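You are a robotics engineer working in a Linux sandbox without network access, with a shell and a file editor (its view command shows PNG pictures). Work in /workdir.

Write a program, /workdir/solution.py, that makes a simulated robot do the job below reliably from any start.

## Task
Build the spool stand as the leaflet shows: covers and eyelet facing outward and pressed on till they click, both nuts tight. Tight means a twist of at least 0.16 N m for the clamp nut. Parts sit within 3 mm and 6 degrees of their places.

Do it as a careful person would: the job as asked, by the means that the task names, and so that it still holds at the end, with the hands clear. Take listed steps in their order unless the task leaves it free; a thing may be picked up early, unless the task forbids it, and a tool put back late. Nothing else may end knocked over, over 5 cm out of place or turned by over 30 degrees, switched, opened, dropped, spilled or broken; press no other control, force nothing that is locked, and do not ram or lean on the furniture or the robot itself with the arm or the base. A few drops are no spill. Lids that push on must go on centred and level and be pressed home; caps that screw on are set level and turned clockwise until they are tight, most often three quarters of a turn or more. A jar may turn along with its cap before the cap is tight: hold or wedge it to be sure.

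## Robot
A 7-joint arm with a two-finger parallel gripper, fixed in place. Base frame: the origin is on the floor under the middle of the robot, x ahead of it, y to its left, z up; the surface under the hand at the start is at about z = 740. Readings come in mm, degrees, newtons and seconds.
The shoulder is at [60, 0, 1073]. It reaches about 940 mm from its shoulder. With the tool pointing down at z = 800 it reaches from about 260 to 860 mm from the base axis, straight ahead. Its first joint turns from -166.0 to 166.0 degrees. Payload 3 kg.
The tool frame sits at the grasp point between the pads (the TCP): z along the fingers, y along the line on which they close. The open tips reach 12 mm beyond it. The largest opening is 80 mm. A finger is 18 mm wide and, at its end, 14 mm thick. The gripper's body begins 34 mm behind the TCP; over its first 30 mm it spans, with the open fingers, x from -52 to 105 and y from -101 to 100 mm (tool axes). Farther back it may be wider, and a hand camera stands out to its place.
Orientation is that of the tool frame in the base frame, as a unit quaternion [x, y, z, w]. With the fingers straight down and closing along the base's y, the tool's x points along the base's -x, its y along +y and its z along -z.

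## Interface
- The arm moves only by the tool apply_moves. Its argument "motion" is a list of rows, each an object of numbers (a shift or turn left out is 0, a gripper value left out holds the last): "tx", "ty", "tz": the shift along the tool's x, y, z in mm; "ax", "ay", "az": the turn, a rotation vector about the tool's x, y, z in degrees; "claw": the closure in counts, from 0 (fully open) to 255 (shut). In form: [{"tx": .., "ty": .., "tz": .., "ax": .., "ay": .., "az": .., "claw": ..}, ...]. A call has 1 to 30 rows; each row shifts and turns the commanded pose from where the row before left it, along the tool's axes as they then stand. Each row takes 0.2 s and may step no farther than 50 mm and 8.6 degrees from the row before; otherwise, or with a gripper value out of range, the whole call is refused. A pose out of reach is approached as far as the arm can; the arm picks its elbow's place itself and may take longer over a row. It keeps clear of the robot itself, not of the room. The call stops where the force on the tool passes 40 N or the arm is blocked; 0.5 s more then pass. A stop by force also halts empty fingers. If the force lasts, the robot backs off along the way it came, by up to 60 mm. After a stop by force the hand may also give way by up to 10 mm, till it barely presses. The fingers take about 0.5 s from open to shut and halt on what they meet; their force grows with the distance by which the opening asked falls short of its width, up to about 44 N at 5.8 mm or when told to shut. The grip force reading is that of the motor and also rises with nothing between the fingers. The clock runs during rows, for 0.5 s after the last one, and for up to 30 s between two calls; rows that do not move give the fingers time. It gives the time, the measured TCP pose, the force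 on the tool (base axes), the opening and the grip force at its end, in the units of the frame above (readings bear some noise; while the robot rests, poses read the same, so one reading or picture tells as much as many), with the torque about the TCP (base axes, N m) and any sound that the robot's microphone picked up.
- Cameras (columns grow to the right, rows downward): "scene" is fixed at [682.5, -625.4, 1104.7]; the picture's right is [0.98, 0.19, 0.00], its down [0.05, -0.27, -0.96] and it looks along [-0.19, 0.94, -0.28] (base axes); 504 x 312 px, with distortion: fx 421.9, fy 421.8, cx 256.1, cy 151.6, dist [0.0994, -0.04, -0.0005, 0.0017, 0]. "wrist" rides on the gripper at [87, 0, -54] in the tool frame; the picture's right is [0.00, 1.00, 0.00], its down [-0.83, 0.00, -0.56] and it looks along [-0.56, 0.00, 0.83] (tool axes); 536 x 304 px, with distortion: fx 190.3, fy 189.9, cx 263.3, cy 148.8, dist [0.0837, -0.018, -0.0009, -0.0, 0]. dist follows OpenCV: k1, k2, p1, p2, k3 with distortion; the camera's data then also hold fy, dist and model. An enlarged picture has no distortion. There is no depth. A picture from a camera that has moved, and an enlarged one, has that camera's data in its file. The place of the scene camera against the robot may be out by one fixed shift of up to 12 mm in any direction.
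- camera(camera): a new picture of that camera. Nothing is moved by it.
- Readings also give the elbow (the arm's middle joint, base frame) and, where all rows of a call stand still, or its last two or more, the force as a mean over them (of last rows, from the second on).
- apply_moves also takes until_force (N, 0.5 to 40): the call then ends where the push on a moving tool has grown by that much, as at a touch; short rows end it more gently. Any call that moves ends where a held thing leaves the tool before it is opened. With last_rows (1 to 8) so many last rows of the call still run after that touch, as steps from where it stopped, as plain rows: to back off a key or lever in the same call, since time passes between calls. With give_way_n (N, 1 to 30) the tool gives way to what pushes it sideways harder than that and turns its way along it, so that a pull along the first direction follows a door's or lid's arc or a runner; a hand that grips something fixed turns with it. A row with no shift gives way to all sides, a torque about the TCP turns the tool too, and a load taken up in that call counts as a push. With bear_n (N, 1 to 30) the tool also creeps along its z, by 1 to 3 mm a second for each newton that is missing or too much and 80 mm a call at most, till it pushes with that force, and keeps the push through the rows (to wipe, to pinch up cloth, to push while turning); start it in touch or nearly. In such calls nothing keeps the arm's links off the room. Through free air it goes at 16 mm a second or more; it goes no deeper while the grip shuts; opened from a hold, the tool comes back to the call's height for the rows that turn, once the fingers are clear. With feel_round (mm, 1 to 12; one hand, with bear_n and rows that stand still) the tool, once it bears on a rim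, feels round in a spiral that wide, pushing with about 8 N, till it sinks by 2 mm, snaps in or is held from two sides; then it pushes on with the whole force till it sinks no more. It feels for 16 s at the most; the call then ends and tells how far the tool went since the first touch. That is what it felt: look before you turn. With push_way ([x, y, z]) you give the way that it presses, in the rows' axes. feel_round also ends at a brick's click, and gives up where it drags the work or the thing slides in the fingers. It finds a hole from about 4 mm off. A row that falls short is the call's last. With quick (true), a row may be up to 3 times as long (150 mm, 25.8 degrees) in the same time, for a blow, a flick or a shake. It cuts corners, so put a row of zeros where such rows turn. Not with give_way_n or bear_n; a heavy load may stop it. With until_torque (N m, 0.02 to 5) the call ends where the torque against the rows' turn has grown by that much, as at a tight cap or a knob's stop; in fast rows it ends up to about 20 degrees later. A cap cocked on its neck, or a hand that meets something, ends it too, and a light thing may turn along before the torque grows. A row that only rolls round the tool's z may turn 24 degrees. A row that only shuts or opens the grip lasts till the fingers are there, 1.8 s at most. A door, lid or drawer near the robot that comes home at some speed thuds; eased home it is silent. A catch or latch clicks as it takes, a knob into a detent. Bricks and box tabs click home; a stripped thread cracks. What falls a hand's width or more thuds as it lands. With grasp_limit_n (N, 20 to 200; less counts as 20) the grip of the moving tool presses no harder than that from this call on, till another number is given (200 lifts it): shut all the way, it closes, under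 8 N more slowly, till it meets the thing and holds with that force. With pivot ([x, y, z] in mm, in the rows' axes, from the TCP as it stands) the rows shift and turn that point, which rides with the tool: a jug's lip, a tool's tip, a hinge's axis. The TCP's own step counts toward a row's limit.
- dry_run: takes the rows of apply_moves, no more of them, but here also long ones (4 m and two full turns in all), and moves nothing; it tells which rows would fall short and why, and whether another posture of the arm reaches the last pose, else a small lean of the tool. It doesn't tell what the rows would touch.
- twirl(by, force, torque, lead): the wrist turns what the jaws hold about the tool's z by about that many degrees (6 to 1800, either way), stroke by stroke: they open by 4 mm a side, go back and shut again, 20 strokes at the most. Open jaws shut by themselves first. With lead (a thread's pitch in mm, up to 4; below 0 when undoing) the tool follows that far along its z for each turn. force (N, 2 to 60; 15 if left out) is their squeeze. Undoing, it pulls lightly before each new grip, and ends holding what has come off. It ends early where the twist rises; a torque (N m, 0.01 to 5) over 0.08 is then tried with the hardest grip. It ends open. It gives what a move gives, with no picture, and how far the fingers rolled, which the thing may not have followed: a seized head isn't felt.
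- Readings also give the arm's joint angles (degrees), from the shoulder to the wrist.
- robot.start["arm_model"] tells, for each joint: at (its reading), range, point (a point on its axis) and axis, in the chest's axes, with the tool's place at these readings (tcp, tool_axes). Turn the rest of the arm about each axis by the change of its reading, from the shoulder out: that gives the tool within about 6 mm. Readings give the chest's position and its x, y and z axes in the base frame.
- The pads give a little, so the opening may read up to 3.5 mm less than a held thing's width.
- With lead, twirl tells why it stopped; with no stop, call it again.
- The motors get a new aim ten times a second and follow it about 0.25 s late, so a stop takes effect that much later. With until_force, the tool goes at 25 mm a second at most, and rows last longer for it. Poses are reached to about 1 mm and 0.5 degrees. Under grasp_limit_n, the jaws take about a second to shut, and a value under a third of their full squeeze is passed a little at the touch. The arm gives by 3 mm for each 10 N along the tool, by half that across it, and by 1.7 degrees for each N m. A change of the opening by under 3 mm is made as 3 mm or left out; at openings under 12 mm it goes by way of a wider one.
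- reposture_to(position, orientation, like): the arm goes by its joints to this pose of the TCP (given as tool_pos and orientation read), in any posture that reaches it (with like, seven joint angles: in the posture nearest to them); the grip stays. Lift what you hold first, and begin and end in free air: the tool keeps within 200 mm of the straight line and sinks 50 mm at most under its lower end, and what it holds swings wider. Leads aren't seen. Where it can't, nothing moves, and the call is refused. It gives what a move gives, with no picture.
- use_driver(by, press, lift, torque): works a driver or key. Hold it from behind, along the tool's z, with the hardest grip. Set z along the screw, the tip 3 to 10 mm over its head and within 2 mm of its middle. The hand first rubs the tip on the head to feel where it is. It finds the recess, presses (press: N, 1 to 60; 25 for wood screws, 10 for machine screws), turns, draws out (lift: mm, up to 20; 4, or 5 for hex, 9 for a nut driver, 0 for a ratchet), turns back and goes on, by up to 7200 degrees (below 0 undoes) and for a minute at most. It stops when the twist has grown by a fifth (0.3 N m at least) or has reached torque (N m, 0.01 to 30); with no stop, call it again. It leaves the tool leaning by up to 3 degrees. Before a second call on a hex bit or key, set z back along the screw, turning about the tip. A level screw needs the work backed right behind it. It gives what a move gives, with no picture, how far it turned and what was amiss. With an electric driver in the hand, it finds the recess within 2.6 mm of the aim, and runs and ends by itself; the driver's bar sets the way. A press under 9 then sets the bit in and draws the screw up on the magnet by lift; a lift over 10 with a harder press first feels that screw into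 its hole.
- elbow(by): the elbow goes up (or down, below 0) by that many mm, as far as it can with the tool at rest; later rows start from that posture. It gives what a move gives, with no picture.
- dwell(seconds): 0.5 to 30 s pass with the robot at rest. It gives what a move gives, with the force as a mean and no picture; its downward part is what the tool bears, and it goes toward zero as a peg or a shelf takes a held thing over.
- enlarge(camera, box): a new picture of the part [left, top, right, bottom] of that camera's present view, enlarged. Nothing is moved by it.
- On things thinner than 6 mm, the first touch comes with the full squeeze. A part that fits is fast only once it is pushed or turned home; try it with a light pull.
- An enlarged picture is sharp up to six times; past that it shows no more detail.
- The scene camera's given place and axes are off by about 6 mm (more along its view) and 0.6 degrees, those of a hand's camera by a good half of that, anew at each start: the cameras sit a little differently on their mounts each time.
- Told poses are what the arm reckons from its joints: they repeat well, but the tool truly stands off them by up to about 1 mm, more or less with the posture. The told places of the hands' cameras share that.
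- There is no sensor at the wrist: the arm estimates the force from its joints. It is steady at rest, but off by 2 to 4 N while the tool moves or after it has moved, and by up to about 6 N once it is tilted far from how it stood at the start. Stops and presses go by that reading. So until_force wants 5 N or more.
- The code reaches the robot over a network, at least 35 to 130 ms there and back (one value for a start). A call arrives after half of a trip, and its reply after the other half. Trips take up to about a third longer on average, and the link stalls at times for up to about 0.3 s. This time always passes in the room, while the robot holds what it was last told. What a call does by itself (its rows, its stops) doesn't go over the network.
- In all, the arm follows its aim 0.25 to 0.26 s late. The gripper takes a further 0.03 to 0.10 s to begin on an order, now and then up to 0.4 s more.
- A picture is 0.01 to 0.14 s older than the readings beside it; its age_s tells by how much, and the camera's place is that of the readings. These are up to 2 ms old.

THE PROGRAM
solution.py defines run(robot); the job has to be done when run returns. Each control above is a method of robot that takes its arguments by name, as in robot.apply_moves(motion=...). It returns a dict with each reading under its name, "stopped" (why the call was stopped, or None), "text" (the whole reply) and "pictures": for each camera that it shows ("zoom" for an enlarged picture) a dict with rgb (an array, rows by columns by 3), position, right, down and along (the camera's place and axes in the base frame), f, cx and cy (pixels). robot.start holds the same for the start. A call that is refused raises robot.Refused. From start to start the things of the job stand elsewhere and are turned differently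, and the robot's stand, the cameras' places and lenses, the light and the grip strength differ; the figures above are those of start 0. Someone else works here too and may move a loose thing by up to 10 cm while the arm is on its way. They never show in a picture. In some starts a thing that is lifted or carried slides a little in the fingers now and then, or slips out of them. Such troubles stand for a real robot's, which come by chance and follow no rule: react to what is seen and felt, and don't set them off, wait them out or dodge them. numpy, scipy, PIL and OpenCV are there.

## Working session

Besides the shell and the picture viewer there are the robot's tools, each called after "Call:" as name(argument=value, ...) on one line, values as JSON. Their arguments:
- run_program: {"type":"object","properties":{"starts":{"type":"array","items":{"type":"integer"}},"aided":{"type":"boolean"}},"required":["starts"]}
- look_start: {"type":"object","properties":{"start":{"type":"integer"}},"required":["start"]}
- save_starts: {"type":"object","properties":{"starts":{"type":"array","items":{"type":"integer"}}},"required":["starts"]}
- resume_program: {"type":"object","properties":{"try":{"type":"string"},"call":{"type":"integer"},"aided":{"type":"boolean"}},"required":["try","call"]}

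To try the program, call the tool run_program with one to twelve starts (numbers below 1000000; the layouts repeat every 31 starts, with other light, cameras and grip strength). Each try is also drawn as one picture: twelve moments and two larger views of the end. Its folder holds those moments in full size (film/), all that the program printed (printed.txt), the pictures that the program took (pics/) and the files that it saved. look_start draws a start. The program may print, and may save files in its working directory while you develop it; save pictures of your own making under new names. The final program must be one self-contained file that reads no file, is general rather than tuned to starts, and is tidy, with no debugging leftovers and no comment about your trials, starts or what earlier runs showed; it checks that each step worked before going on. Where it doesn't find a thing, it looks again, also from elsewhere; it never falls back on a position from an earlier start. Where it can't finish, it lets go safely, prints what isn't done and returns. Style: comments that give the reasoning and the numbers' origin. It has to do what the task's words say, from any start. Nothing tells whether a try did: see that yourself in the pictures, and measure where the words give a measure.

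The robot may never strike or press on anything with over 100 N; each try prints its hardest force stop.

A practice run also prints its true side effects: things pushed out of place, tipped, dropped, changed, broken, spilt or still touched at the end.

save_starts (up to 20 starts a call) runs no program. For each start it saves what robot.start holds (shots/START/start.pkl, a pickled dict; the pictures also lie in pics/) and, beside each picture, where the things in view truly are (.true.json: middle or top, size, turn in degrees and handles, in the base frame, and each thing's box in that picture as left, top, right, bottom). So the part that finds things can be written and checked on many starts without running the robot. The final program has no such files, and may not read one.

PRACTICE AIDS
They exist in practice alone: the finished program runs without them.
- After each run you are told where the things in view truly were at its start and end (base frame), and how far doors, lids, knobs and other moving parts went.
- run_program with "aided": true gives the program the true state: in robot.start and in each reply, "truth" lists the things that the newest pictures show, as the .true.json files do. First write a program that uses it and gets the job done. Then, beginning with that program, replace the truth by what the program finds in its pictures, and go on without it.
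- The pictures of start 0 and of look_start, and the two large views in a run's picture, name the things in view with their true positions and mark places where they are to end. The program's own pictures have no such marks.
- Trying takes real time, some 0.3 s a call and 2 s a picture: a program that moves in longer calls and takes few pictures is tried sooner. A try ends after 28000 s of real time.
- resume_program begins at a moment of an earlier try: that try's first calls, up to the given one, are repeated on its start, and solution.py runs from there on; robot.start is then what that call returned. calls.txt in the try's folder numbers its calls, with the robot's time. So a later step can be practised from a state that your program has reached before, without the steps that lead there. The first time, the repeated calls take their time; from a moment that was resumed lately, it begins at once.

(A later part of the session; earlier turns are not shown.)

Call:
run_program(starts=[229,20,21,22,23,24,25,26,27,28,29,30])

```text
start 229: the program ran to its end; ended at 2346 s after 1327 calls; force stops 0; side effects: none; picture: runs/047_start229/film.png
truly, at the start (base frame, mm): spool stand base middle [573.0, 331.0, 767.0], turned -41.0 degrees; roller rail middle [463.0, 638.0, 749.0], turned -54.0 degrees; roller bearing middle [372.0, 387.0, 755.0], turned -51.0 degrees; roller bearing middle [338.0, 430.0, 755.0], turned -51.0 degrees; roller rail middle [810.0, 185.0, 757.0], turned -39.0 degrees; roller bearing middle [648.0, 126.0, 755.0], turned -39.0 degrees; roller bearing middle [691.0, 92.0, 755.0], turned -39.0 degrees; clamp bar middle [680.0, 22.0, 758.0], turned -39.0 degrees; filament guide middle [278.0, 378.0, 753.0],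 turned 124.0 degrees; rail cover middle [371.0, 501.0, 760.0], turned -51.0 degrees; clamp nut middle [287.0, 467.0, 754.0], turned 50.0 degrees; rail cover middle [762.0, 125.0, 760.0], turned -39.0 degrees; clamp nut middle [806.0, 47.0, 754.0], turned -41.0 degrees; guide eyelet middle [428.0, 428.0, 756.0], turned 52.0 degrees; stand rail board middle [355.0, 489.0, 748.0], turned -51.0 degrees; spool stand leaflet middle [770.0, 553.0, 873.0], turned -44.0 degrees
truly, at the end (base frame, mm): spool stand base middle [573.0, 331.0, 767.0], turned -40.0 degrees; roller rail middle [549.0, 351.0, 772.0], turned -130.0 degrees; roller bearing middle [571.0, 278.0, 782.0], turned -130.0 degrees; roller bearing middle [521.0, 319.0, 782.0], turned 139.0 degrees; roller rail middle [597.0, 311.0, 772.0], turned 50.0 degrees; roller bearing middle [624.0, 342.0, 782.0], turned 140.0 degrees; roller bearing middle [576.0, 383.0, 782.0], turned 140.0 degrees; clamp bar middle [573.0, 331.0, 778.0], turned -40.0 degrees; filament guide middle [519.0, 268.0, 777.0], turned -40.0 degrees; rail cover middle [542.0, 356.0, 778.0], turned -130.0 degrees; clamp nut middle [521.0, 375.0, 789.0], turned -177.0 degrees; rail cover middle [603.0, 305.0, 778.0], turned 50.0 degrees; clamp nut middle [625.0, 287.0, 789.0], turned 109.0 degrees; guide eyelet middle [516.0, 264.0, 793.0], turned 140.0 degrees; stand rail board middle [355.0, 489.0, 748.0], turned -51.0 degrees; stand clamp board middle [750.0, 109.0, 748.0], turned -38.0 degrees
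Setback at 1142 s, with the cover next: stopped in row 2: the force on the tool changed by as much as was asked; the commanded pose now lies on the row's line, as far along as the tool got
The spool stand is built.

start 20: the program ran to its end; ended at 2226 s after 1308 calls; force stops 0; side effects: none; picture: runs/047_start20/film.png
truly, at the start (base frame, mm): spool stand base middle [526.0, 313.0, 767.0], turned -53.0 degrees; roller rail middle [417.0, 553.0, 757.0], turned -30.0 degrees; roller bearing middle [359.0, 366.0, 755.0], turned -45.0 degrees; roller bearing middle [320.0, 405.0, 755.0], turned -45.0 degrees; roller rail middle [784.0, 120.0, 757.0], turned -59.0 degrees; roller bearing middle [611.0, 120.0, 755.0], turned -59.0 degrees; roller bearing middle [640.0, 73.0, 755.0], turned -59.0 degrees; clamp bar middle [605.0, 11.0, 758.0], turned -59.0 degrees; filament guide middle [312.0, 286.0, 753.0], turned 50.0 degrees; rail cover middle [345.0, 480.0, 760.0], turned -45.0 degrees; clamp nut middle [274.0, 451.0, 754.0], turned -45.0 degrees; rail cover middle [718.0, 80.0, 760.0], turned -59.0 degrees; clamp nut middle [801.0, 6.0, 754.0], turned 65.0 degrees; guide eyelet middle [418.0, 414.0, 756.0], turned 97.0 degrees; stand clamp board middle [701.0, 69.0, 748.0], turned -59.0 degrees
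truly, at the end (base frame, mm): spool stand base middle [525.0, 314.0, 767.0], turned -53.0 degrees; roller rail middle [544.0, 289.0, 772.0], turned 37.0 degrees; roller bearing middle [511.0, 263.0, 782.0], turned -142.0 degrees; roller bearing middle [472.0, 315.0, 782.0], turned 127.0 degrees; roller rail middle [507.0, 339.0, 772.0], turned -143.0 degrees; roller bearing middle [578.0, 313.0, 782.0], turned 39.0 degrees; roller bearing middle [540.0, 365.0, 782.0], turned 39.0 degrees; clamp bar middle [525.0, 314.0, 778.0], turned 127.0 degrees; filament guide middle [460.0, 265.0, 777.0], turned -53.0 degrees; rail cover middle [502.0, 346.0, 778.0], turned -143.0 degrees; clamp nut middle [484.0, 368.0, 789.0], turned 53.0 degrees; rail cover middle [549.0, 282.0, 778.0], turned 37.0 degrees; clamp nut middle [566.0, 260.0, 789.0], turned -134.0 degrees; guide eyelet middle [455.0, 261.0, 793.0], turned 127.0 degrees; stand rail board middle [331.0, 466.0, 748.0], turned -45.0 degrees; stand clamp board middle [701.0, 69.0, 748.0], turned -59.0 degrees
Setback at 329 s, with the rail next: stopped in row 15: the held thing left the tool; the commanded pose is now the measured one
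The spool stand is built.

start 21: the program ran to its end; ended at 2356 s after 1385 calls; force stops 0; side effects: none; picture: runs/047_start21/film.png
truly, at the start (base frame, mm): spool stand base middle [507.0, 270.0, 767.0], turned -33.0 degrees; roller rail middle [401.0, 570.0, 757.0], turned 69.0 degrees; roller bearing middle [358.0, 368.0, 755.0], turned -40.0 degrees; roller bearing middle [316.0, 403.0, 755.0], turned -40.0 degrees; roller rail middle [846.0, 181.0, 755.0], turned -28.0 degrees; roller bearing middle [607.0, 119.0, 755.0], turned -44.0 degrees; roller bearing middle [646.0, 80.0, 755.0], turned -44.0 degrees; clamp bar middle [628.0, 11.0, 758.0], turned -44.0 degrees; filament guide middle [307.0, 288.0, 753.0], turned 60.0 degrees; rail cover middle [333.0, 479.0, 760.0], turned -40.0 degrees; clamp nut middle [386.0, 408.0, 754.0], turned -173.0 degrees; rail cover middle [720.0, 106.0, 760.0], turned -44.0 degrees; clamp nut middle [805.0, 66.0, 754.0], turned 35.0 degrees; guide eyelet middle [336.0, 607.0, 756.0], turned -46.0 degrees; stand rail board middle [321.0, 464.0, 748.0], turned -40.0 degrees; spool stand leaflet middle [719.0, 510.0, 873.0], turned -47.0 degrees
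truly, at the end (base frame, mm): spool stand base middle [507.0, 270.0, 767.0], turned -33.0 degrees; roller rail middle [481.0, 287.0, 772.0], turned -123.0 degrees; roller bearing middle [457.0, 252.0, 782.0], turned -123.0 degrees; roller bearing middle [503.0, 323.0, 782.0], turned 147.0 degrees; roller rail middle [534.0, 253.0, 772.0], turned 57.0 degrees; roller bearing middle [558.0, 288.0, 782.0], turned -121.0 degrees; roller bearing middle [512.0, 217.0, 782.0], turned -33.0 degrees; clamp bar middle [508.0, 270.0, 778.0], turned 147.0 degrees; filament guide middle [463.0, 201.0, 777.0], turned -33.0 degrees; rail cover middle [474.0, 292.0, 778.0], turned -123.0 degrees; clamp nut middle [565.0, 233.0, 789.0], turned 49.0 degrees; rail cover middle [541.0, 248.0, 778.0], turned 57.0 degrees; clamp nut middle [450.0, 307.0, 789.0], turned 32.0 degrees; guide eyelet middle [460.0, 196.0, 793.0], turned -33.0 degrees; stand clamp board middle [706.0, 92.0, 748.0], turned -44.0 degrees; stand rail board middle [321.0, 464.0, 748.0], turned -40.0 degrees
The spool stand is built.

start 22: the program ran to its end; ended at 2278 s after 1357 calls; force stops 0; side effects: none; picture: runs/047_start22/film.png
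truly, at the start (base frame, mm): spool stand base middle [554.0, 377.0, 767.0], turned -140.0 degrees; roller rail middle [438.0, 649.0, 757.0], turned 156.0 degrees; roller bearing middle [394.0, 472.0, 755.0], turned -43.0 degrees; roller bearing middle [354.0, 509.0, 755.0], turned -43.0 degrees; roller rail middle [884.0, 307.0, 756.0], turned 11.0 degrees; roller bearing middle [670.0, 222.0, 755.0], turned -42.0 degrees; roller bearing middle [711.0, 185.0, 755.0], turned -42.0 degrees; clamp bar middle [695.0, 115.0, 758.0], turned -42.0 degrees; filament guide middle [335.0, 396.0, 753.0], turned -133.0 degrees; rail cover middle [376.0, 585.0, 760.0], turned -43.0 degrees; clamp nut middle [200.0, 532.0, 754.0], turned 125.0 degrees; rail cover middle [784.0, 213.0, 760.0], turned -42.0 degrees; clamp nut middle [877.0, 177.0, 754.0], turned 73.0 degrees; guide eyelet middle [348.0, 430.0, 758.0], turned -43.0 degrees
truly, at the end (base frame, mm): spool stand base middle [552.0, 377.0, 767.0], turned -140.0 degrees; roller rail middle [529.0, 356.0, 772.0], turned -50.0 degrees; roller bearing middle [500.0, 387.0, 782.0], turned -50.0 degrees; roller bearing middle [550.0, 430.0, 782.0], turned -48.0 degrees; roller rail middle [576.0, 397.0, 772.0], turned 130.0 degrees; roller bearing middle [555.0, 324.0, 782.0], turned -48.0 degrees; roller bearing middle [604.0, 366.0, 782.0], turned -48.0 degrees; clamp bar middle [553.0, 377.0, 778.0], turned -140.0 degrees; filament guide middle [499.0, 439.0, 777.0], turned -140.0 degrees; rail cover middle [522.0, 350.0, 778.0], turned -50.0 degrees; clamp nut middle [500.0, 333.0, 789.0], turned 12.0 degrees; rail cover middle [583.0, 403.0, 778.0], turned 130.0 degrees; clamp nut middle [604.0, 421.0, 789.0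], turned -83.0 degrees; guide eyelet middle [495.0, 444.0, 793.0], turned 40.0 degrees; stand rail board middle [360.0, 573.0, 748.0], turned -44.0 degrees; spool stand leaflet middle [715.0, 678.0, 873.0], turned -35.0 degrees
Setback at 1089 s, with the cover next: stopped in row 2: the arm was blocked; the commanded pose is now the measured one
The spool stand is built.

start 23: the program ran to its end; ended at 2455 s after 1395 calls; force stops 0; side effects: none; picture: runs/047_start23/film.png
truly, at the start (base frame, mm): spool stand base middle [534.0, 376.0, 767.0], turned -45.0 degrees; roller rail middle [366.0, 613.0, 757.0], turned -41.0 degrees; roller bearing middle [337.0, 443.0, 755.0], turned -41.0 degrees; roller bearing middle [295.0, 479.0, 755.0], turned -41.0 degrees; roller rail middle [855.0, 296.0, 749.0], turned -71.0 degrees; roller bearing middle [611.0, 157.0, 755.0], turned -43.0 degrees; roller bearing middle [651.0, 119.0, 755.0], turned -43.0 degrees; clamp bar middle [634.0, 50.0, 758.0], turned -43.0 degrees; filament guide middle [257.0, 421.0, 753.0], turned -19.0 degrees; rail cover middle [315.0, 555.0, 760.0], turned -41.0 degrees; clamp nut middle [306.0, 374.0, 754.0], turned 158.0 degrees; rail cover middle [725.0, 147.0, 760.0], turned -43.0 degrees; clamp nut middle [724.0, 48.0, 754.0], turned -146.0 degrees; guide eyelet middle [355.0, 690.0, 756.0], turned 22.0 degrees; stand rail board middle [302.0, 540.0, 748.0], turned -41.0 degrees; stand clamp board middle [711.0, 132.0, 748.0], turned -43.0 degrees
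truly, at the end (base frame, mm): spool stand base middle [534.0, 376.0, 767.0], turned -46.0 degrees; roller rail middle [513.0, 398.0, 772.0], turned -136.0 degrees; roller bearing middle [527.0, 323.0, 782.0], turned 42.0 degrees; roller bearing middle [482.0, 370.0, 782.0], turned 46.0 degrees; roller rail middle [556.0, 353.0, 772.0], turned 44.0 degrees; roller bearing middle [587.0, 381.0, 782.0], turned 45.0 degrees; roller bearing middle [542.0, 428.0, 782.0], turned 45.0 degrees; clamp bar middle [535.0, 375.0, 778.0], turned 134.0 degrees; filament guide middle [476.0, 318.0, 777.0], turned -45.0 degrees; rail cover middle [507.0, 404.0, 778.0], turned -136.0 degrees; clamp nut middle [582.0, 327.0, 789.0], turned -75.0 degrees; rail cover middle [562.0, 347.0, 778.0], turned 44.0 degrees; clamp nut middle [487.0, 424.0, 789.0], turned -13.0 degrees; guide eyelet middle [471.0, 314.0, 793.0], turned 135.0 degrees; stand rail board middle [302.0, 540.0, 748.0], turned -41.0 degrees; stand clamp board middle [711.0, 132.0, 748.0], turned -43.0 degrees
Setback at 1199 s, with the cover next: stopped in row 15: the held thing left the tool; the commanded pose is now the measured one
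The spool stand is built.

start 24: the program ran to its end; ended at 2201 s after 1309 calls; force stops 0; side effects: none; picture: runs/047_start24/film.png
truly, at the start (base frame, mm): spool stand base middle [620.0, 295.0, 767.0], turned 45.0 degrees; roller rail middle [495.0, 595.0, 754.0], turned 134.0 degrees; roller bearing middle [424.0, 360.0, 755.0], turned -46.0 degrees; roller bearing middle [386.0, 400.0, 755.0], turned -46.0 degrees; roller rail middle [872.0, 176.0, 757.0], turned 54.0 degrees; roller bearing middle [691.0, 106.0, 755.0], turned -41.0 degrees; roller bearing middle [732.0, 70.0, 755.0], turned -41.0 degrees; clamp bar middle [718.0, 0.0, 758.0], turned -41.0 degrees; filament guide middle [292.0, 387.0, 753.0], turned 117.0 degrees; rail cover middle [412.0, 474.0, 760.0], turned -46.0 degrees; clamp nut middle [398.0, 601.0, 754.0], turned 0.0 degrees; rail cover middle [805.0, 100.0, 760.0], turned -41.0 degrees; clamp nut middle [836.0, -23.0, 754.0], turned -16.0 degrees; guide eyelet middle [333.0, 276.0, 748.0], turned 135.0 degrees; teal t-shirt middle [247.0, 709.0, 784.0], its own corners (two of the hem, then the upper outer ends) [[319.0, 648.0, 743.0], [226.0, 703.0, 742.0], [395.0, 743.0, 752.0], [253.0, 618.0, 741.0]], the middle of its top edge [191.0, 810.0, 745.0], 12% lying open; stand rail board middle [398.0, 460.0, 748.0], turned -46.0 degrees
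truly, at the end (base frame, mm): spool stand base middle [618.0, 295.0, 767.0], turned 45.0 degrees; roller rail middle [596.0, 273.0, 772.0], turned -45.0 degrees; roller bearing middle [612.0, 348.0, 782.0], turned 133.0 degrees; roller bearing middle [566.0, 302.0, 782.0], turned -136.0 degrees; roller rail middle [640.0, 317.0, 772.0], turned 135.0 degrees; roller bearing middle [671.0, 288.0, 782.0], turned -135.0 degrees; roller bearing middle [625.0, 242.0, 782.0], turned -46.0 degrees; clamp bar middle [618.0, 296.0, 778.0], turned -135.0 degrees; filament guide middle [676.0, 237.0, 777.0], turned 44.0 degrees; rail cover middle [590.0, 267.0, 778.0], turned -45.0 degrees; clamp nut middle [666.0, 343.0, 789.0], turned 164.0 degrees; rail cover middle [647.0, 323.0, 778.0], turned 135.0 degrees; clamp nut middle [570.0, 247.0, 789.0], turned -139.0 degrees; guide eyelet middle [680.0, 233.0, 793.0], turned -136.0 degrees; stand clamp board middle [792.0, 85.0, 748.0], turned -41.0 degrees; spool stand leaflet middle [823.0, 509.0, 873.0], turned -48.0 degrees
The spool stand is built.

start 25: the program ran to its end; ended at 2261 s after 1318 calls; force stops 0; side effects: none; picture: runs/047_start25/film.png
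truly, at the start (base frame, mm): spool stand base middle [477.0, 305.0, 767.0], turned 110.0 degrees; roller rail middle [353.0, 576.0, 757.0], turned -42.0 degrees; roller bearing middle [321.0, 406.0, 755.0], turned -42.0 degrees; roller bearing middle [280.0, 443.0, 755.0], turned -42.0 degrees; roller rail middle [784.0, 188.0, 757.0], turned 178.0 degrees; roller bearing middle [571.0, 154.0, 755.0], turned -45.0 degrees; roller bearing middle [610.0, 115.0, 755.0], turned -45.0 degrees; clamp bar middle [591.0, 47.0, 758.0], turned -45.0 degrees; filament guide middle [212.0, 376.0, 753.0], turned 143.0 degrees; rail cover middle [301.0, 519.0, 760.0], turned -42.0 degrees; clamp nut middle [243.0, 472.0, 754.0], turned -100.0 degrees; rail cover middle [685.0, 140.0, 760.0], turned -45.0 degrees; clamp nut middle [611.0, 218.0, 754.0], turned -12.0 degrees; guide eyelet middle [149.0, 443.0, 756.0], turned 28.0 degrees; stand clamp board middle [670.0, 126.0, 748.0], turned -45.0 degrees
truly, at the end (base frame, mm): spool stand base middle [475.0, 306.0, 767.0], turned 110.0 degrees; roller rail middle [464.0, 335.0, 772.0], turned -160.0 degrees; roller bearing middle [447.0, 260.0, 782.0], turned 20.0 degrees; roller bearing middle [424.0, 322.0, 782.0], turned 110.0 degrees; roller rail middle [485.0, 276.0, 772.0], turned 20.0 degrees; roller bearing middle [503.0, 351.0, 782.0], turned 110.0 degrees; roller bearing middle [525.0, 289.0, 782.0], turned -158.0 degrees; clamp bar middle [475.0, 306.0, 778.0], turned -70.0 degrees; filament guide middle [552.0, 334.0, 777.0], turned 110.0 degrees; rail cover middle [461.0, 343.0, 778.0], turned -160.0 degrees; clamp nut middle [498.0, 242.0, 789.0], turned -65.0 degrees; rail cover middle [489.0, 268.0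, 778.0], turned 20.0 degrees; clamp nut middle [451.0, 370.0, 789.0], turned -84.0 degrees; guide eyelet middle [557.0, 336.0, 793.0], turned 110.0 degrees; spool stand leaflet middle [702.0, 565.0, 873.0], turned -31.0 degrees; stand clamp board middle [670.0, 126.0, 748.0], turned -45.0 degrees
Setback at 393 s, with the bearing next: stopped in row 1: the force on the tool changed by as much as was asked; the commanded pose now lies on the row's line, as far along as the tool got
Setback at 2020 s, with the guide next: stopped in row 10: the held thing left the tool; the commanded pose is now the measured one
The spool stand is built.

start 26: the program ran to its end; ended at 2704 s after 1711 calls; force stops 1, the hardest at 138 N; side effects: none; picture: runs/047_start26/film.png
truly, at the start (base frame, mm): spool stand base middle [527.0, 369.0, 767.0], turned -40.0 degrees; roller rail middle [394.0, 633.0, 757.0], turned 45.0 degrees; roller bearing middle [361.0, 436.0, 755.0], turned -41.0 degrees; roller bearing middle [320.0, 472.0, 755.0], turned -41.0 degrees; roller rail middle [834.0, 244.0, 757.0], turned -143.0 degrees; roller bearing middle [616.0, 197.0, 755.0], turned -47.0 degrees; roller bearing middle [654.0, 157.0, 755.0], turned -47.0 degrees; clamp bar middle [632.0, 89.0, 758.0], turned -47.0 degrees; filament guide middle [248.0, 453.0, 753.0], turned 49.0 degrees; rail cover middle [340.0, 548.0, 760.0], turned -41.0 degrees; clamp nut middle [292.0, 419.0, 754.0], turned -48.0 degrees; rail cover middle [729.0, 179.0, 760.0], turned -47.0 degrees; clamp nut middle [646.0, 267.0, 754.0], turned 64.0 degrees; guide eyelet middle [267.0, 388.0, 756.0], turned 104.0 degrees; stand rail board middle [327.0, 533.0, 748.0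], turned -41.0 degrees; teal t-shirt middle [176.0, 779.0, 784.0], its own corners (two of the hem, then the upper outer ends) [[248.0, 719.0, 743.0], [155.0, 773.0, 742.0], [324.0, 814.0, 752.0], [183.0, 688.0, 741.0]], the middle of its top edge [121.0, 880.0, 745.0], 12% lying open
truly, at the end (base frame, mm): spool stand base middle [525.0, 369.0, 767.0], turned -40.0 degrees; roller rail middle [550.0, 349.0, 772.0], turned 50.0 degrees; roller bearing middle [523.0, 316.0, 782.0], turned -129.0 degrees; roller bearing middle [474.0, 357.0, 782.0], turned 52.0 degrees; roller rail middle [501.0, 389.0, 772.0], turned -130.0 degrees; roller bearing middle [577.0, 380.0, 782.0], turned 50.0 degrees; roller bearing middle [527.0, 422.0, 782.0], turned 141.0 degrees; clamp bar middle [526.0, 369.0, 778.0], turned 140.0 degrees; filament guide middle [473.0, 306.0, 777.0], turned -40.0 degrees; rail cover middle [495.0, 394.0, 778.0], turned -130.0 degrees; clamp nut middle [473.0, 412.0, 789.0], turned 37.0 degrees; rail cover middle [556.0, 343.0, 778.0], turned 50.0 degrees; clamp nut middle [578.0, 325.0, 789.0], turned 41.0 degrees; guide eyelet middle [469.0, 301.0, 793.0], turned 140.0 degrees; stand rail board middle [328.0, 535.0, 748.0], turned -41.0 degrees; stand clamp board middle [715.0, 165.0, 748.0], turned -47.0 degrees
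Setback at 267 s, with the rail next: stopped in row 8: the held thing left the tool; the commanded pose is now the measured one
Setback at 303 s, with the rail next: stopped in row 2: the force on the tool changed by as much as was asked; the commanded pose now lies on the row's line, as far along as the tool got
Setback at 498 s, with the rail next: stopped in row 2: the force on the tool changed by as much as was asked; the commanded pose now lies on the row's line, as far along as the tool got
Setback at 529 s, with the rail next: stopped in row 3: the force on the tool changed by as much as was asked; the commanded pose now lies on the row's line, as far along as the tool got
Setback at 564 s, with the rail next: stopped in row 2: the force on the tool changed by as much as was asked; the commanded pose now lies on the row's line, as far along as the tool got
Setback at 598 s, with the rail next: stopped in row 2: the force on the tool changed by as much as was asked; the commanded pose now lies on the row's line, as far along as the tool got
Setback at 769 s, with the bearing next: no way to take the bearing
Setback at 2378 s, with the guide next: the guide didn't go in
Setback at 2383 s, with the guide next: can't make out the guide in the hand
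The spool stand is built.

start 27: the program ran to its end; ended at 2309 s after 1486 calls; force stops 0; side effects: none; picture: runs/047_start27/film.png
truly, at the start (base frame, mm): spool stand base middle [586.0, 280.0, 767.0], turned -28.0 degrees; roller rail middle [508.0, 624.0, 755.0], turned 31.0 degrees; roller bearing middle [427.0, 391.0, 755.0], turned -46.0 degrees; roller bearing middle [389.0, 431.0, 755.0], turned -46.0 degrees; roller rail middle [873.0, 180.0, 757.0], turned 45.0 degrees; roller bearing middle [697.0, 98.0, 755.0], turned -39.0 degrees; roller bearing middle [740.0, 63.0, 755.0], turned -39.0 degrees; clamp bar middle [728.0, -7.0, 758.0], turned -39.0 degrees; filament guide middle [316.0, 417.0, 753.0], turned 44.0 degrees; rail cover middle [415.0, 505.0, 760.0], turned -46.0 degrees; clamp nut middle [363.0, 328.0, 754.0], turned 42.0 degrees; rail cover middle [812.0, 95.0, 760.0], turned -39.0 degrees; clamp nut middle [725.0, 143.0, 754.0], turned -99.0 degrees; guide eyelet middle [329.0, 357.0, 756.0], turned 151.0 degrees; teal t-shirt middle [247.0, 709.0, 784.0], its own corners (two of the hem, then the upper outer ends) [[319.0, 648.0, 743.0], [226.0, 703.0, 742.0], [395.0, 743.0, 752.0], [253.0, 618.0, 741.0]], the middle of its top edge [191.0, 810.0, 745.0], 12% lying open; stand rail board middle [401.0, 490.0, 748.0], turned -46.0 degrees
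truly, at the end (base frame, mm): spool stand base middle [586.0, 280.0, 767.0], turned -29.0 degrees; roller rail middle [559.0, 295.0, 772.0], turned -119.0 degrees; roller bearing middle [538.0, 259.0, 782.0], turned 63.0 degrees; roller bearing middle [577.0, 332.0, 782.0], turned -120.0 degrees; roller rail middle [613.0, 265.0, 772.0], turned 61.0 degrees; roller bearing middle [634.0, 301.0, 782.0], turned 62.0 degrees; roller bearing middle [595.0, 227.0, 782.0], turned 61.0 degrees; clamp bar middle [587.0, 280.0, 778.0], turned -29.0 degrees; filament guide middle [547.0, 208.0, 777.0], turned -28.0 degrees; rail cover middle [551.0, 299.0, 778.0], turned -119.0 degrees; clamp nut middle [526.0, 312.0, 789.0], turned 74.0 degrees; rail cover middle [621.0, 261.0, 778.0], turned 61.0 degrees; clamp nut middle [646.0, 247.0, 789.0], turned -156.0 degrees; guide eyelet middle [544.0, 202.0, 793.0], turned -28.0 degrees; stand clamp board middle [799.0, 80.0, 748.0], turned -39.0 degrees; stand rail board middle [401.0, 491.0, 748.0], turned -46.0 degrees
Setback at 321 s, with the rail next: stopped in row 2: the held thing left the tool; the commanded pose is now the measured one
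Setback at 1003 s, with the cover next: stopped in row 4: the held thing left the tool; the commanded pose is now the measured one
Setback at 1139 s, with the cover next: stopped in row 2: the force on the tool changed by as much as was asked; the commanded pose now lies on the row's line, as far along as the tool got
Setback at 1175 s, with the cover next: stopped in row 21: the held thing left the tool; the commanded pose is now the measured one
The spool stand is built.

start 28: the program ran to its end; ended at 2280 s after 1376 calls; force stops 0; side effects: none; picture: runs/047_start28/film.png
truly, at the start (base frame, mm): spool stand base middle [574.0, 276.0, 767.0], turned -45.0 degrees; roller rail middle [499.0, 598.0, 756.0], turned -138.0 degrees; roller bearing middle [426.0, 364.0, 755.0], turned -48.0 degrees; roller bearing middle [389.0, 404.0, 755.0], turned -48.0 degrees; roller rail middle [841.0, 129.0, 757.0], turned -47.0 degrees; roller bearing middle [672.0, 94.0, 755.0], turned -47.0 degrees; roller bearing middle [710.0, 54.0, 755.0], turned -47.0 degrees; clamp bar middle [689.0, -14.0, 758.0], turned -47.0 degrees; filament guide middle [315.0, 393.0, 753.0], turned 42.0 degrees; rail cover middle [417.0, 477.0, 760.0], turned -48.0 degrees; clamp nut middle [347.0, 427.0, 754.0], turned 117.0 degrees; rail cover middle [785.0, 76.0, 760.0], turned -47.0 degrees; clamp nut middle [905.0, 64.0, 754.0], turned -141.0 degrees; guide eyelet middle [349.0, 336.0, 756.0], turned -50.0 degrees; stand rail board middle [402.0, 464.0, 748.0], turned -48.0 degrees; teal t-shirt middle [247.0, 709.0, 784.0], its own corners (two of the hem, then the upper outer ends) [[319.0, 648.0, 743.0], [226.0, 703.0, 742.0], [395.0, 743.0, 752.0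], [253.0, 618.0, 741.0]], the middle of its top edge [191.0, 810.0, 745.0], 12% lying open
truly, at the end (base frame, mm): spool stand base middle [573.0, 276.0, 767.0], turned -45.0 degrees; roller rail middle [551.0, 298.0, 772.0], turned -135.0 degrees; roller bearing middle [566.0, 223.0, 782.0], turned 45.0 degrees; roller bearing middle [521.0, 269.0, 782.0], turned 47.0 degrees; roller rail middle [595.0, 254.0, 772.0], turned 45.0 degrees; roller bearing middle [625.0, 283.0, 782.0], turned 47.0 degrees; roller bearing middle [580.0, 329.0, 782.0], turned 45.0 degrees; clamp bar middle [573.0, 276.0, 778.0], turned 135.0 degrees; filament guide middle [515.0, 218.0, 777.0], turned -45.0 degrees; rail cover middle [545.0, 305.0, 778.0], turned -135.0 degrees; clamp nut middle [525.0, 324.0, 789.0], turned -43.0 degrees; rail cover middle [601.0, 248.0, 778.0], turned 45.0 degrees; clamp nut middle [621.0, 229.0, 789.0], turned -150.0 degrees; guide eyelet middle [511.0, 214.0, 793.0], turned 135.0 degrees; stand rail board middle [404.0, 463.0, 748.0], turned -48.0 degrees; stand clamp board middle [770.0, 63.0, 748.0], turned -47.0 degrees
Setback at 1163 s, with the bar next: the bar has slid in the fingers
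Setback at 1209 s, with the bar next: the bar has slid in the fingers
The spool stand is built.

start 29: the program ran to its end; ended at 2143 s after 1286 calls; force stops 0; side effects: none; picture: runs/047_start29/film.png
truly, at the start (base frame, mm): spool stand base middle [523.0, 345.0, 767.0], turned -35.0 degrees; roller rail middle [448.0, 699.0, 753.0], turned -101.0 degrees; roller bearing middle [356.0, 443.0, 755.0], turned -44.0 degrees; roller bearing middle [316.0, 481.0, 755.0], turned -44.0 degrees; roller rail middle [818.0, 234.0, 757.0], turned 118.0 degrees; roller bearing middle [606.0, 172.0, 755.0], turned -41.0 degrees; roller bearing middle [647.0, 136.0, 755.0], turned -41.0 degrees; clamp bar middle [632.0, 66.0, 758.0], turned -41.0 degrees; filament guide middle [302.0, 373.0, 753.0], turned 92.0 degrees; rail cover middle [339.0, 556.0, 760.0], turned -44.0 degrees; clamp nut middle [175.0, 497.0, 754.0], turned -174.0 degrees; rail cover middle [720.0, 166.0, 760.0], turned -41.0 degrees; clamp nut middle [794.0, 95.0, 754.0], turned -14.0 degrees; guide eyelet middle [331.0, 419.0, 756.0], turned 35.0 degrees; stand rail board middle [325.0, 542.0, 748.0], turned -44.0 degrees; teal t-shirt middle [176.0, 779.0, 784.0], its own corners (two of the hem, then the upper outer ends) [[248.0, 719.0, 743.0], [155.0, 773.0, 742.0], [324.0, 814.0, 752.0], [183.0, 688.0, 741.0]], the middle of its top edge [121.0, 880.0, 745.0], 12% lying open
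truly, at the end (base frame, mm): spool stand base middle [521.0, 344.0, 767.0], turned -35.0 degrees; roller rail middle [496.0, 361.0, 772.0], turned -125.0 degrees; roller bearing middle [471.0, 327.0, 782.0], turned -126.0 degrees; roller bearing middle [518.0, 396.0, 782.0], turned -126.0 degrees; roller rail middle [547.0, 326.0, 772.0], turned 55.0 degrees; roller bearing middle [572.0, 360.0, 782.0], turned -35.0 degrees; roller bearing middle [524.0, 291.0, 782.0], turned -35.0 degrees; clamp bar middle [521.0, 344.0, 778.0], turned -35.0 degrees; filament guide middle [474.0, 276.0, 777.0], turned -35.0 degrees; rail cover middle [488.0, 366.0, 778.0], turned -125.0 degrees; clamp nut middle [465.0, 382.0, 789.0], turned 43.0 degrees; rail cover middle [554.0, 321.0, 778.0], turned 55.0 degrees; clamp nut middle [577.0, 305.0, 789.0], turned 161.0 degrees; guide eyelet middle [471.0, 271.0, 793.0], turned 145.0 degrees; stand clamp board middle [706.0, 150.0, 748.0], turned -41.0 degrees; stand rail board middle [325.0, 542.0, 748.0], turned -44.0 degrees
The spool stand is built.

start 30: the program ran to its end; ended at 2214 s after 1297 calls; force stops 0; side effects: none; picture: runs/047_start30/film.png
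truly, at the start (base frame, mm): spool stand base middle [662.0, 274.0, 767.0], turned -36.0 degrees; roller rail middle [522.0, 555.0, 758.0], turned 166.0 degrees; roller bearing middle [465.0, 331.0, 755.0], turned -45.0 degrees; roller bearing middle [426.0, 370.0, 755.0], turned -45.0 degrees; roller rail middle [939.0, 143.0, 755.0], turned 179.0 degrees; roller bearing middle [704.0, 77.0, 755.0], turned -45.0 degrees; roller bearing middle [743.0, 38.0, 755.0], turned -45.0 degrees; clamp bar middle [723.0, -31.0, 758.0], turned -45.0 degrees; filament guide middle [353.0, 355.0, 753.0], turned 45.0 degrees; rail cover middle [451.0, 444.0, 760.0], turned -45.0 degrees; clamp nut middle [402.0, 426.0, 754.0], turned 159.0 degrees; rail cover middle [817.0, 62.0, 760.0], turned -45.0 degrees; clamp nut middle [775.0, 199.0, 754.0], turned -156.0 degrees; guide eyelet middle [405.0, 259.0, 756.0], turned 131.0 degrees
truly, at the end (base frame, mm): spool stand base middle [660.0, 274.0, 767.0], turned -36.0 degrees; roller rail middle [635.0, 292.0, 772.0], turned -126.0 degrees; roller bearing middle [609.0, 259.0, 782.0], turned 144.0 degrees; roller bearing middle [659.0, 327.0, 782.0], turned -128.0 degrees; roller rail middle [686.0, 256.0, 772.0], turned 54.0 degrees; roller bearing middle [711.0, 289.0, 782.0], turned 53.0 degrees; roller bearing middle [662.0, 221.0, 782.0], turned 54.0 degrees; clamp bar middle [661.0, 274.0, 778.0], turned -36.0 degrees; filament guide middle [612.0, 208.0, 777.0], turned -36.0 degrees; rail cover middle [628.0, 298.0, 778.0], turned -126.0 degrees; clamp nut middle [605.0, 314.0, 789.0], turned 107.0 degrees; rail cover middle [693.0, 251.0, 778.0], turned 54.0 degrees; clamp nut middle [715.0, 234.0, 789.0], turned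 -133.0 degrees; guide eyelet middle [609.0, 203.0, 793.0], turned -36.0 degrees; stand clamp board middle [801.0, 50.0, 748.0], turned -45.0 degrees; stand rail board middle [437.0, 430.0, 748.0], turned -45.0 degrees
The spool stand is built.
```

```bash
cd /workdir/runs/047_start26; ls; head -3 calls.txt; grep -n -i "stop\|force" calls.txt | head -20; cat printed.txt | cut -c1-120; ls pics | head -3; ls pics | wc -l; cmp /workdir/solution.py /workdir/dev/final_b.py && echo same
```

```text
calls.txt
film
film.png
pics
printed.txt
solution.py
1 4.6 s apply_moves
2 4.7 s enlarge
3 7.5 s apply_moves
Setback at 267 s, with the rail next: stopped in row 8: the held thing left the tool; the commanded pose is now the meas
Setback at 303 s, with the rail next: stopped in row 2: the force on the tool changed by as much as was asked; the comma
Setback at 498 s, with the rail next: stopped in row 2: the force on the tool changed by as much as was asked; the comma
Setback at 529 s, with the rail next: stopped in row 3: the force on the tool changed by as much as was asked; the comma
Setback at 564 s, with the rail next: stopped in row 2: the force on the tool changed by as much as was asked; the comma
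Setback at 598 s, with the rail next: stopped in row 2: the force on the tool changed by as much as was asked; the comma
Setback at 769 s, with the bearing next: no way to take the bearing
Setback at 2378 s, with the guide next: the guide didn't go in
Setback at 2383 s, with the guide next: can't make out the guide in the hand
The spool stand is built.
000_scene.json
000_scene.png
000_wrist.json
708
same
```

View /workdir/runs/047_start26/film.png

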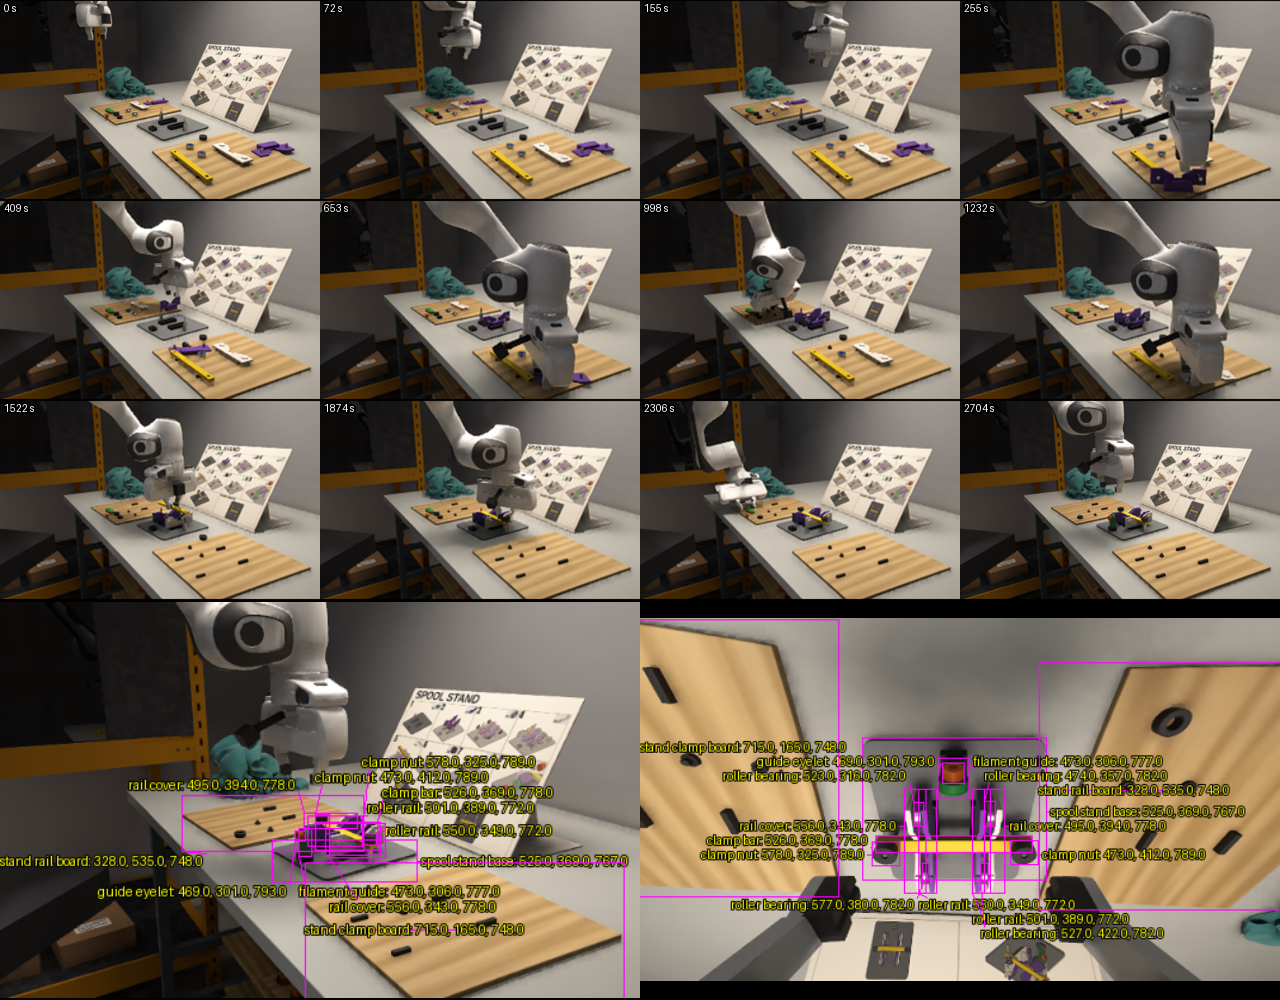

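```bash
cd /workdir; cmp solution.py dev/final_b.py && echo same; ls runs/047_start26; ls runs/047_start26/pics | wc -l; cat runs/047_start26/printed.txt; wc -l runs/047_start26/calls.txt; head -5 runs/047_start26/calls.txt; ls dev; nproc; uptime
```

```text
same
calls.txt
film
film.png
pics
printed.txt
solution.py
708
Setback at 267 s, with the rail next: stopped in row 8: the held thing left the tool; the commanded pose is now the measured one
Setback at 303 s, with the rail next: stopped in row 2: the force on the tool changed by as much as was asked; the commanded pose now lies on the row's line, as far along as the tool got
Setback at 498 s, with the rail next: stopped in row 2: the force on the tool changed by as much as was asked; the commanded pose now lies on the row's line, as far along as the tool got
Setback at 529 s, with the rail next: stopped in row 3: the force on the tool changed by as much as was asked; the commanded pose now lies on the row's line, as far along as the tool got
Setback at 564 s, with the rail next: stopped in row 2: the force on the tool changed by as much as was asked; the commanded pose now lies on the row's line, as far along as the tool got
Setback at 598 s, with the rail next: stopped in row 2: the force on the tool changed by as much as was asked; the commanded pose now lies on the row's line, as far along as the tool got
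Setback at 769 s, with the bearing next: no way to take the bearing
Setback at 2378 s, with the guide next: the guide didn't go in
Setback at 2383 s, with the guide next: can't make out the guide in the hand
The spool stand is built.
1711 runs/047_start26/calls.txt
1 4.6 s apply_moves
2 4.7 s enlarge
3 7.5 s apply_moves
4 7.5 s enlarge
5 10.3 s apply_moves
a_geom.py
b_shapes.py
bak1
bak2
bak3
bak4
bak5
bak6
bak7
bak8
bak9
build.py
c_view.py
cfg.py
d_arm.py
e1.py
e10.py
e11.py
e2.py
e3.py
e4.py
e5.py
e6.py
e7.py
e8.py
e9.py
e_find.py
ed.py
f_kinds.py
final_a.py
final_b.py
fit0.pkl
fit1.pkl
g_plan.py
h_cell.py
i_hand.py
j_job.py
k_run.py
lint.py
log.txt
mk.py
old_arm.py
p1.py
p2.py
rect.py
show.sh
t1.py
t10.py
t11.py
t12.py
t13.py
t14.py
t15.py
t16.py
t17.py
t18.py
t19.py
t2.py
t20.py
t21.py
t22.py
t23.py
t24.py
t25.py
t26.py
t27.py
t28.py
t29.py
t3.py
t30.py
t31.py
t32.py
t33.py
t34.py
t35.py
t36.py
t37.py
t38.py
t39.py
t4.py
t40.py
t41.py
t42.py
t43.py
t44.py
t45.py
t46.py
t47.py
t5.py
t6.py
t7.py
t8.py
t9.py
t_bench.py
t_col.py
t_dims.py
t_dims2.py
t_find.py
t_find2.py
t_find3.py
t_grasps.py
t_ik.py
t_lib.py
t_m.py
t_plan.py
t_shapes0.py
t_state.py
tr.py
trace.txt
x0.py
x1.py
x2.py
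x3.py
x4.py
x5.py
x_lib.py
z_dev.py
2
 11:06:23 up 17:39,  0 users,  load average: 0.03, 0.03, 0.00
```

```bash
cd /workdir/dev; wc -l ?_*.py; cat d_arm.py
```

```text
   192 a_geom.py
   108 b_shapes.py
   199 c_view.py
   160 d_arm.py
   406 e_find.py
   189 f_kinds.py
   243 g_plan.py
   491 h_cell.py
   246 i_hand.py
   414 j_job.py
    12 k_run.py
    15 t_bench.py
    30 t_col.py
    50 t_dims.py
    31 t_dims2.py
    24 t_find.py
    20 t_find2.py
    23 t_find3.py
     7 t_grasps.py
    13 t_ik.py
    24 t_lib.py
     5 t_m.py
    17 t_plan.py
    19 t_shapes0.py
    39 t_state.py
    41 x_lib.py
    63 z_dev.py
  3081 total
from b_shapes import *  # build:drop


# ---------------------------------------------------------------- the arm

DOWN = np.diag([-1.0, 1, -1])


class Setback(Exception):
    """A move didn't go as planned; the step looks again and begins anew."""


def upright(yaw):
    """The tool pointing down, its camera looking out toward the heading yaw."""
    return turn(Z, yaw) @ DOWN


def lean_and_yaw(R):
    """Splits an orientation into a lean from the vertical (rotation vector) and a yaw."""
    axis = np.cross(-Z, R[:, 2])
    lean = axis * angle_between(-Z, R[:, 2]) / max(np.linalg.norm(axis), 1e-9)
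    return lean, heading(-(turn(lean, -1) @ R)[:, 0])


def signed_angle(a, b, about):
    return np.degrees(np.arctan2((np.cross(a, b) * about).sum(-1), (a * b).sum(-1)))


class Reach:
    """How the arm stands, elbow up, at many tool poses at once; sizes from its told model."""

    def __init__(self, start):
        model = start["arm_model"]
        chest = pose(np.array(start["chest axes"]).T, start["chest position"])
        points, hinges = apply(chest, model["point"]), unit(model["axis"]) @ chest[:3, :3].T
        tool = chest @ pose(np.array(model["tool_axes"]).T, model["tcp"])
        self.shoulder, elbow, wrist = points[1], points[3], points[5]
        self.upper, self.fore = (np.linalg.norm(elbow - p) for p in (self.shoulder, wrist))
        self.crank = np.radians(angle_between(wrist - elbow, hinges[4]))
        self.length = (tool[:3, 3] - wrist) @ tool[:3, 2]
        self.offset = np.linalg.norm(np.cross(tool[:3, 3] - wrist, tool[:3, 2]))
        # The last joint's angle is counted from the middle of its range.
        self.roll_middle, self.roll_limit = np.mean(model["range"][6]), np.ptp(model["range"][6]) / 2
        self.roll_zero = (model["at"][6] - self.roll_middle
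                          - signed_angle(hinges[5], tool[:3, 1], tool[:3, 2]))

    def posture(self, poses):
        """The length that the arm has to spare, and the angles of the wrist's three joints."""
        z, y = poses[:, :3, 2], poses[:, :3, 1]
        hub = poses[:, :3, 3] - self.length * z - self.shoulder
        forearm = unit(hub * (1, 1, 0))
        for _ in range(6):
            hinge = unit(np.cross(forearm, z) + 1e-9)
            wrist = hub - self.offset * np.cross(z, hinge)
            far, out = np.linalg.norm(wrist, axis=1), unit(wrist * (1, 1, 0))
            corner = (far ** 2 + self.fore ** 2 - self.upper ** 2) / (2 * far * self.fore)
            slope = np.arcsin(wrist[:, 2] / far) - np.arccos(np.clip(corner, -1, 1)) - self.crank
            forearm = unit(forearm + 2 * (out * np.cos(slope)[:, None] + np.outer(np.sin(slope), Z)))
        return (self.upper + self.fore - far, signed_angle(np.cross(Z, out), hinge, forearm),
                signed_angle(forearm, z, hinge), wrap(self.roll_zero + signed_angle(hinge, y, z)))

    def strain(self, poses):
        """0 for easy poses, 1 at a limit: arm straight or folded, wrist straight or wound up."""
        spare, twist, bend, roll = self.posture(np.reshape(poses, (-1, 4, 4)))
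        return np.max([1 - (spare - 4) / 60, 1 - (spare - 4) / 15, (spare - 330) / 70,
                       (abs(twist) - 50) / 50, 1 - (bend - 14) / 20,
                       1 - (self.roll_limit - 12 - abs(roll)) / 25, 0 * spare], axis=0)


class Arm:
    """Moves the tool and keeps its newest readings."""

    def __init__(self, robot):
        self.robot = robot
        self.reach = Reach(robot.start)
        self.clicks = 0
        self.read(robot.start)

    def read(self, reply):
        self.reply = reply
        self.pose = pose(Rotation.from_quat(reply["orientation"]).as_matrix(), reply["tool_pos"])
        self.force = np.array(reply["ft_force"])
        self.torque = np.array(reply["wrist_torque"])  # build:dev
        self.joints = np.array(reply["joint angles"])
        self.opening = reply["opening"]
        self.clicks += any(word in str(reply.get("heard")) for word in ("snap", "click"))
        NOTE(reply)  # build:dev
        return not reply["stopped"]

    @property
    def place(self):
        return self.pose[:3, 3]

    def send(self, rows, **options):
        for i in range(0, len(rows), 30):
            if not self.read(self.robot.apply_moves(motion=rows[i:i + 30], **options)):
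                return False
        return True

    def follow(self, poses, step=45.0, opening=None, still=0, **options):
        """Goes through the poses in straight legs; False where the move was stopped.

        The rows are steps from the measured pose, so they also make up for its last error.
        """
        rows, here = [], self.pose
        for goal in poses:
            shift = goal[:3, 3] - here[:3, 3]
            spin = rotation_vector(here[:3, :3].T @ goal[:3, :3])
            n = max(1, int(np.ceil(max(np.linalg.norm(shift) / step, np.linalg.norm(spin) / 8.3))))
            for k in range(n):
                local = (here[:3, :3] @ turn(spin, k / n)).T @ shift
                rows.append(dict(zip(("tx", "ty", "tz", "ax", "ay", "az"),
                                     map(float, np.r_[local, spin] / n))))
            here = goal
        if opening is not None:
            rows[0]["claw"] = self.counts(opening)
        return self.send(rows + [{"tz": 0}] * still, **options)

    def nudge(self, by, **options):
        """Shifts the commanded pose, whatever the tool lags behind it."""
        return self.follow([shifted(self.pose, by)], **options)

    def settle(self, goal, within=0.3):
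        """Works off the up to 1 mm by which the joints' friction leaves the tool short.

        Full corrections only swing it from side to side, so each is a part of the error.
        """
        for share in (0.8, 0.6, 0.6, 0.5, 0.5, 0.5):
            shift = goal[:3, 3] - self.place
            spin = rotation_vector(goal[:3, :3] @ self.pose[:3, :3].T)
            if np.linalg.norm(shift) < within and np.linalg.norm(spin) < within:
                break
            self.follow([pose(turn(spin, share) @ self.pose[:3, :3], self.place + share * shift)])

    @staticmethod
    def counts(opening):
        return int(np.clip(round(255 * (1 - opening / 80)), 0, 255))

    def jaws(self, opening, **options):
        self.send([{"claw": self.counts(opening)}], **options)
        return self.opening

    def sweep(self, start, goal, bow=0):
        """Poses from start to goal that turn the wrist the way round that its last joint allows.

        bow: how far the way curves in toward the robot.
        """
        (lean0, yaw0), (lean1, yaw1) = (lean_and_yaw(T[:3, :3]) for T in (start, goal))
        rolls = self.reach.posture(np.array([start, goal]))[3]
        now = self.joints[6] - self.reach.roll_middle
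        rolls[0] = now + wrap(rolls[0] - now)
        a, b = (T[:3, 3] - self.reach.shoulder for T in (start, goal))
        needed = wrap(heading(b) - heading(a)) - (rolls[1] - rolls[0])
        spin = needed + wrap(yaw1 - yaw0 - needed)
        n = int(np.ceil(max((np.linalg.norm(b - a) + 3 * bow) / 40, 0.5,
                            np.hypot(spin, np.linalg.norm(lean1 - lean0)) / 7.9)))
        return [pose(turn(lean0 + (lean1 - lean0) * t, 1) @ upright(yaw0 + spin * t),
                     start[:3, 3] + (b - a) * t - level(a + b) * bow * np.sin(np.pi * t) ** 0.5)
                for t in np.arange(1, n + 1) / (n + 1e-9)]
def NOTE(r): pass  # build:drop
```

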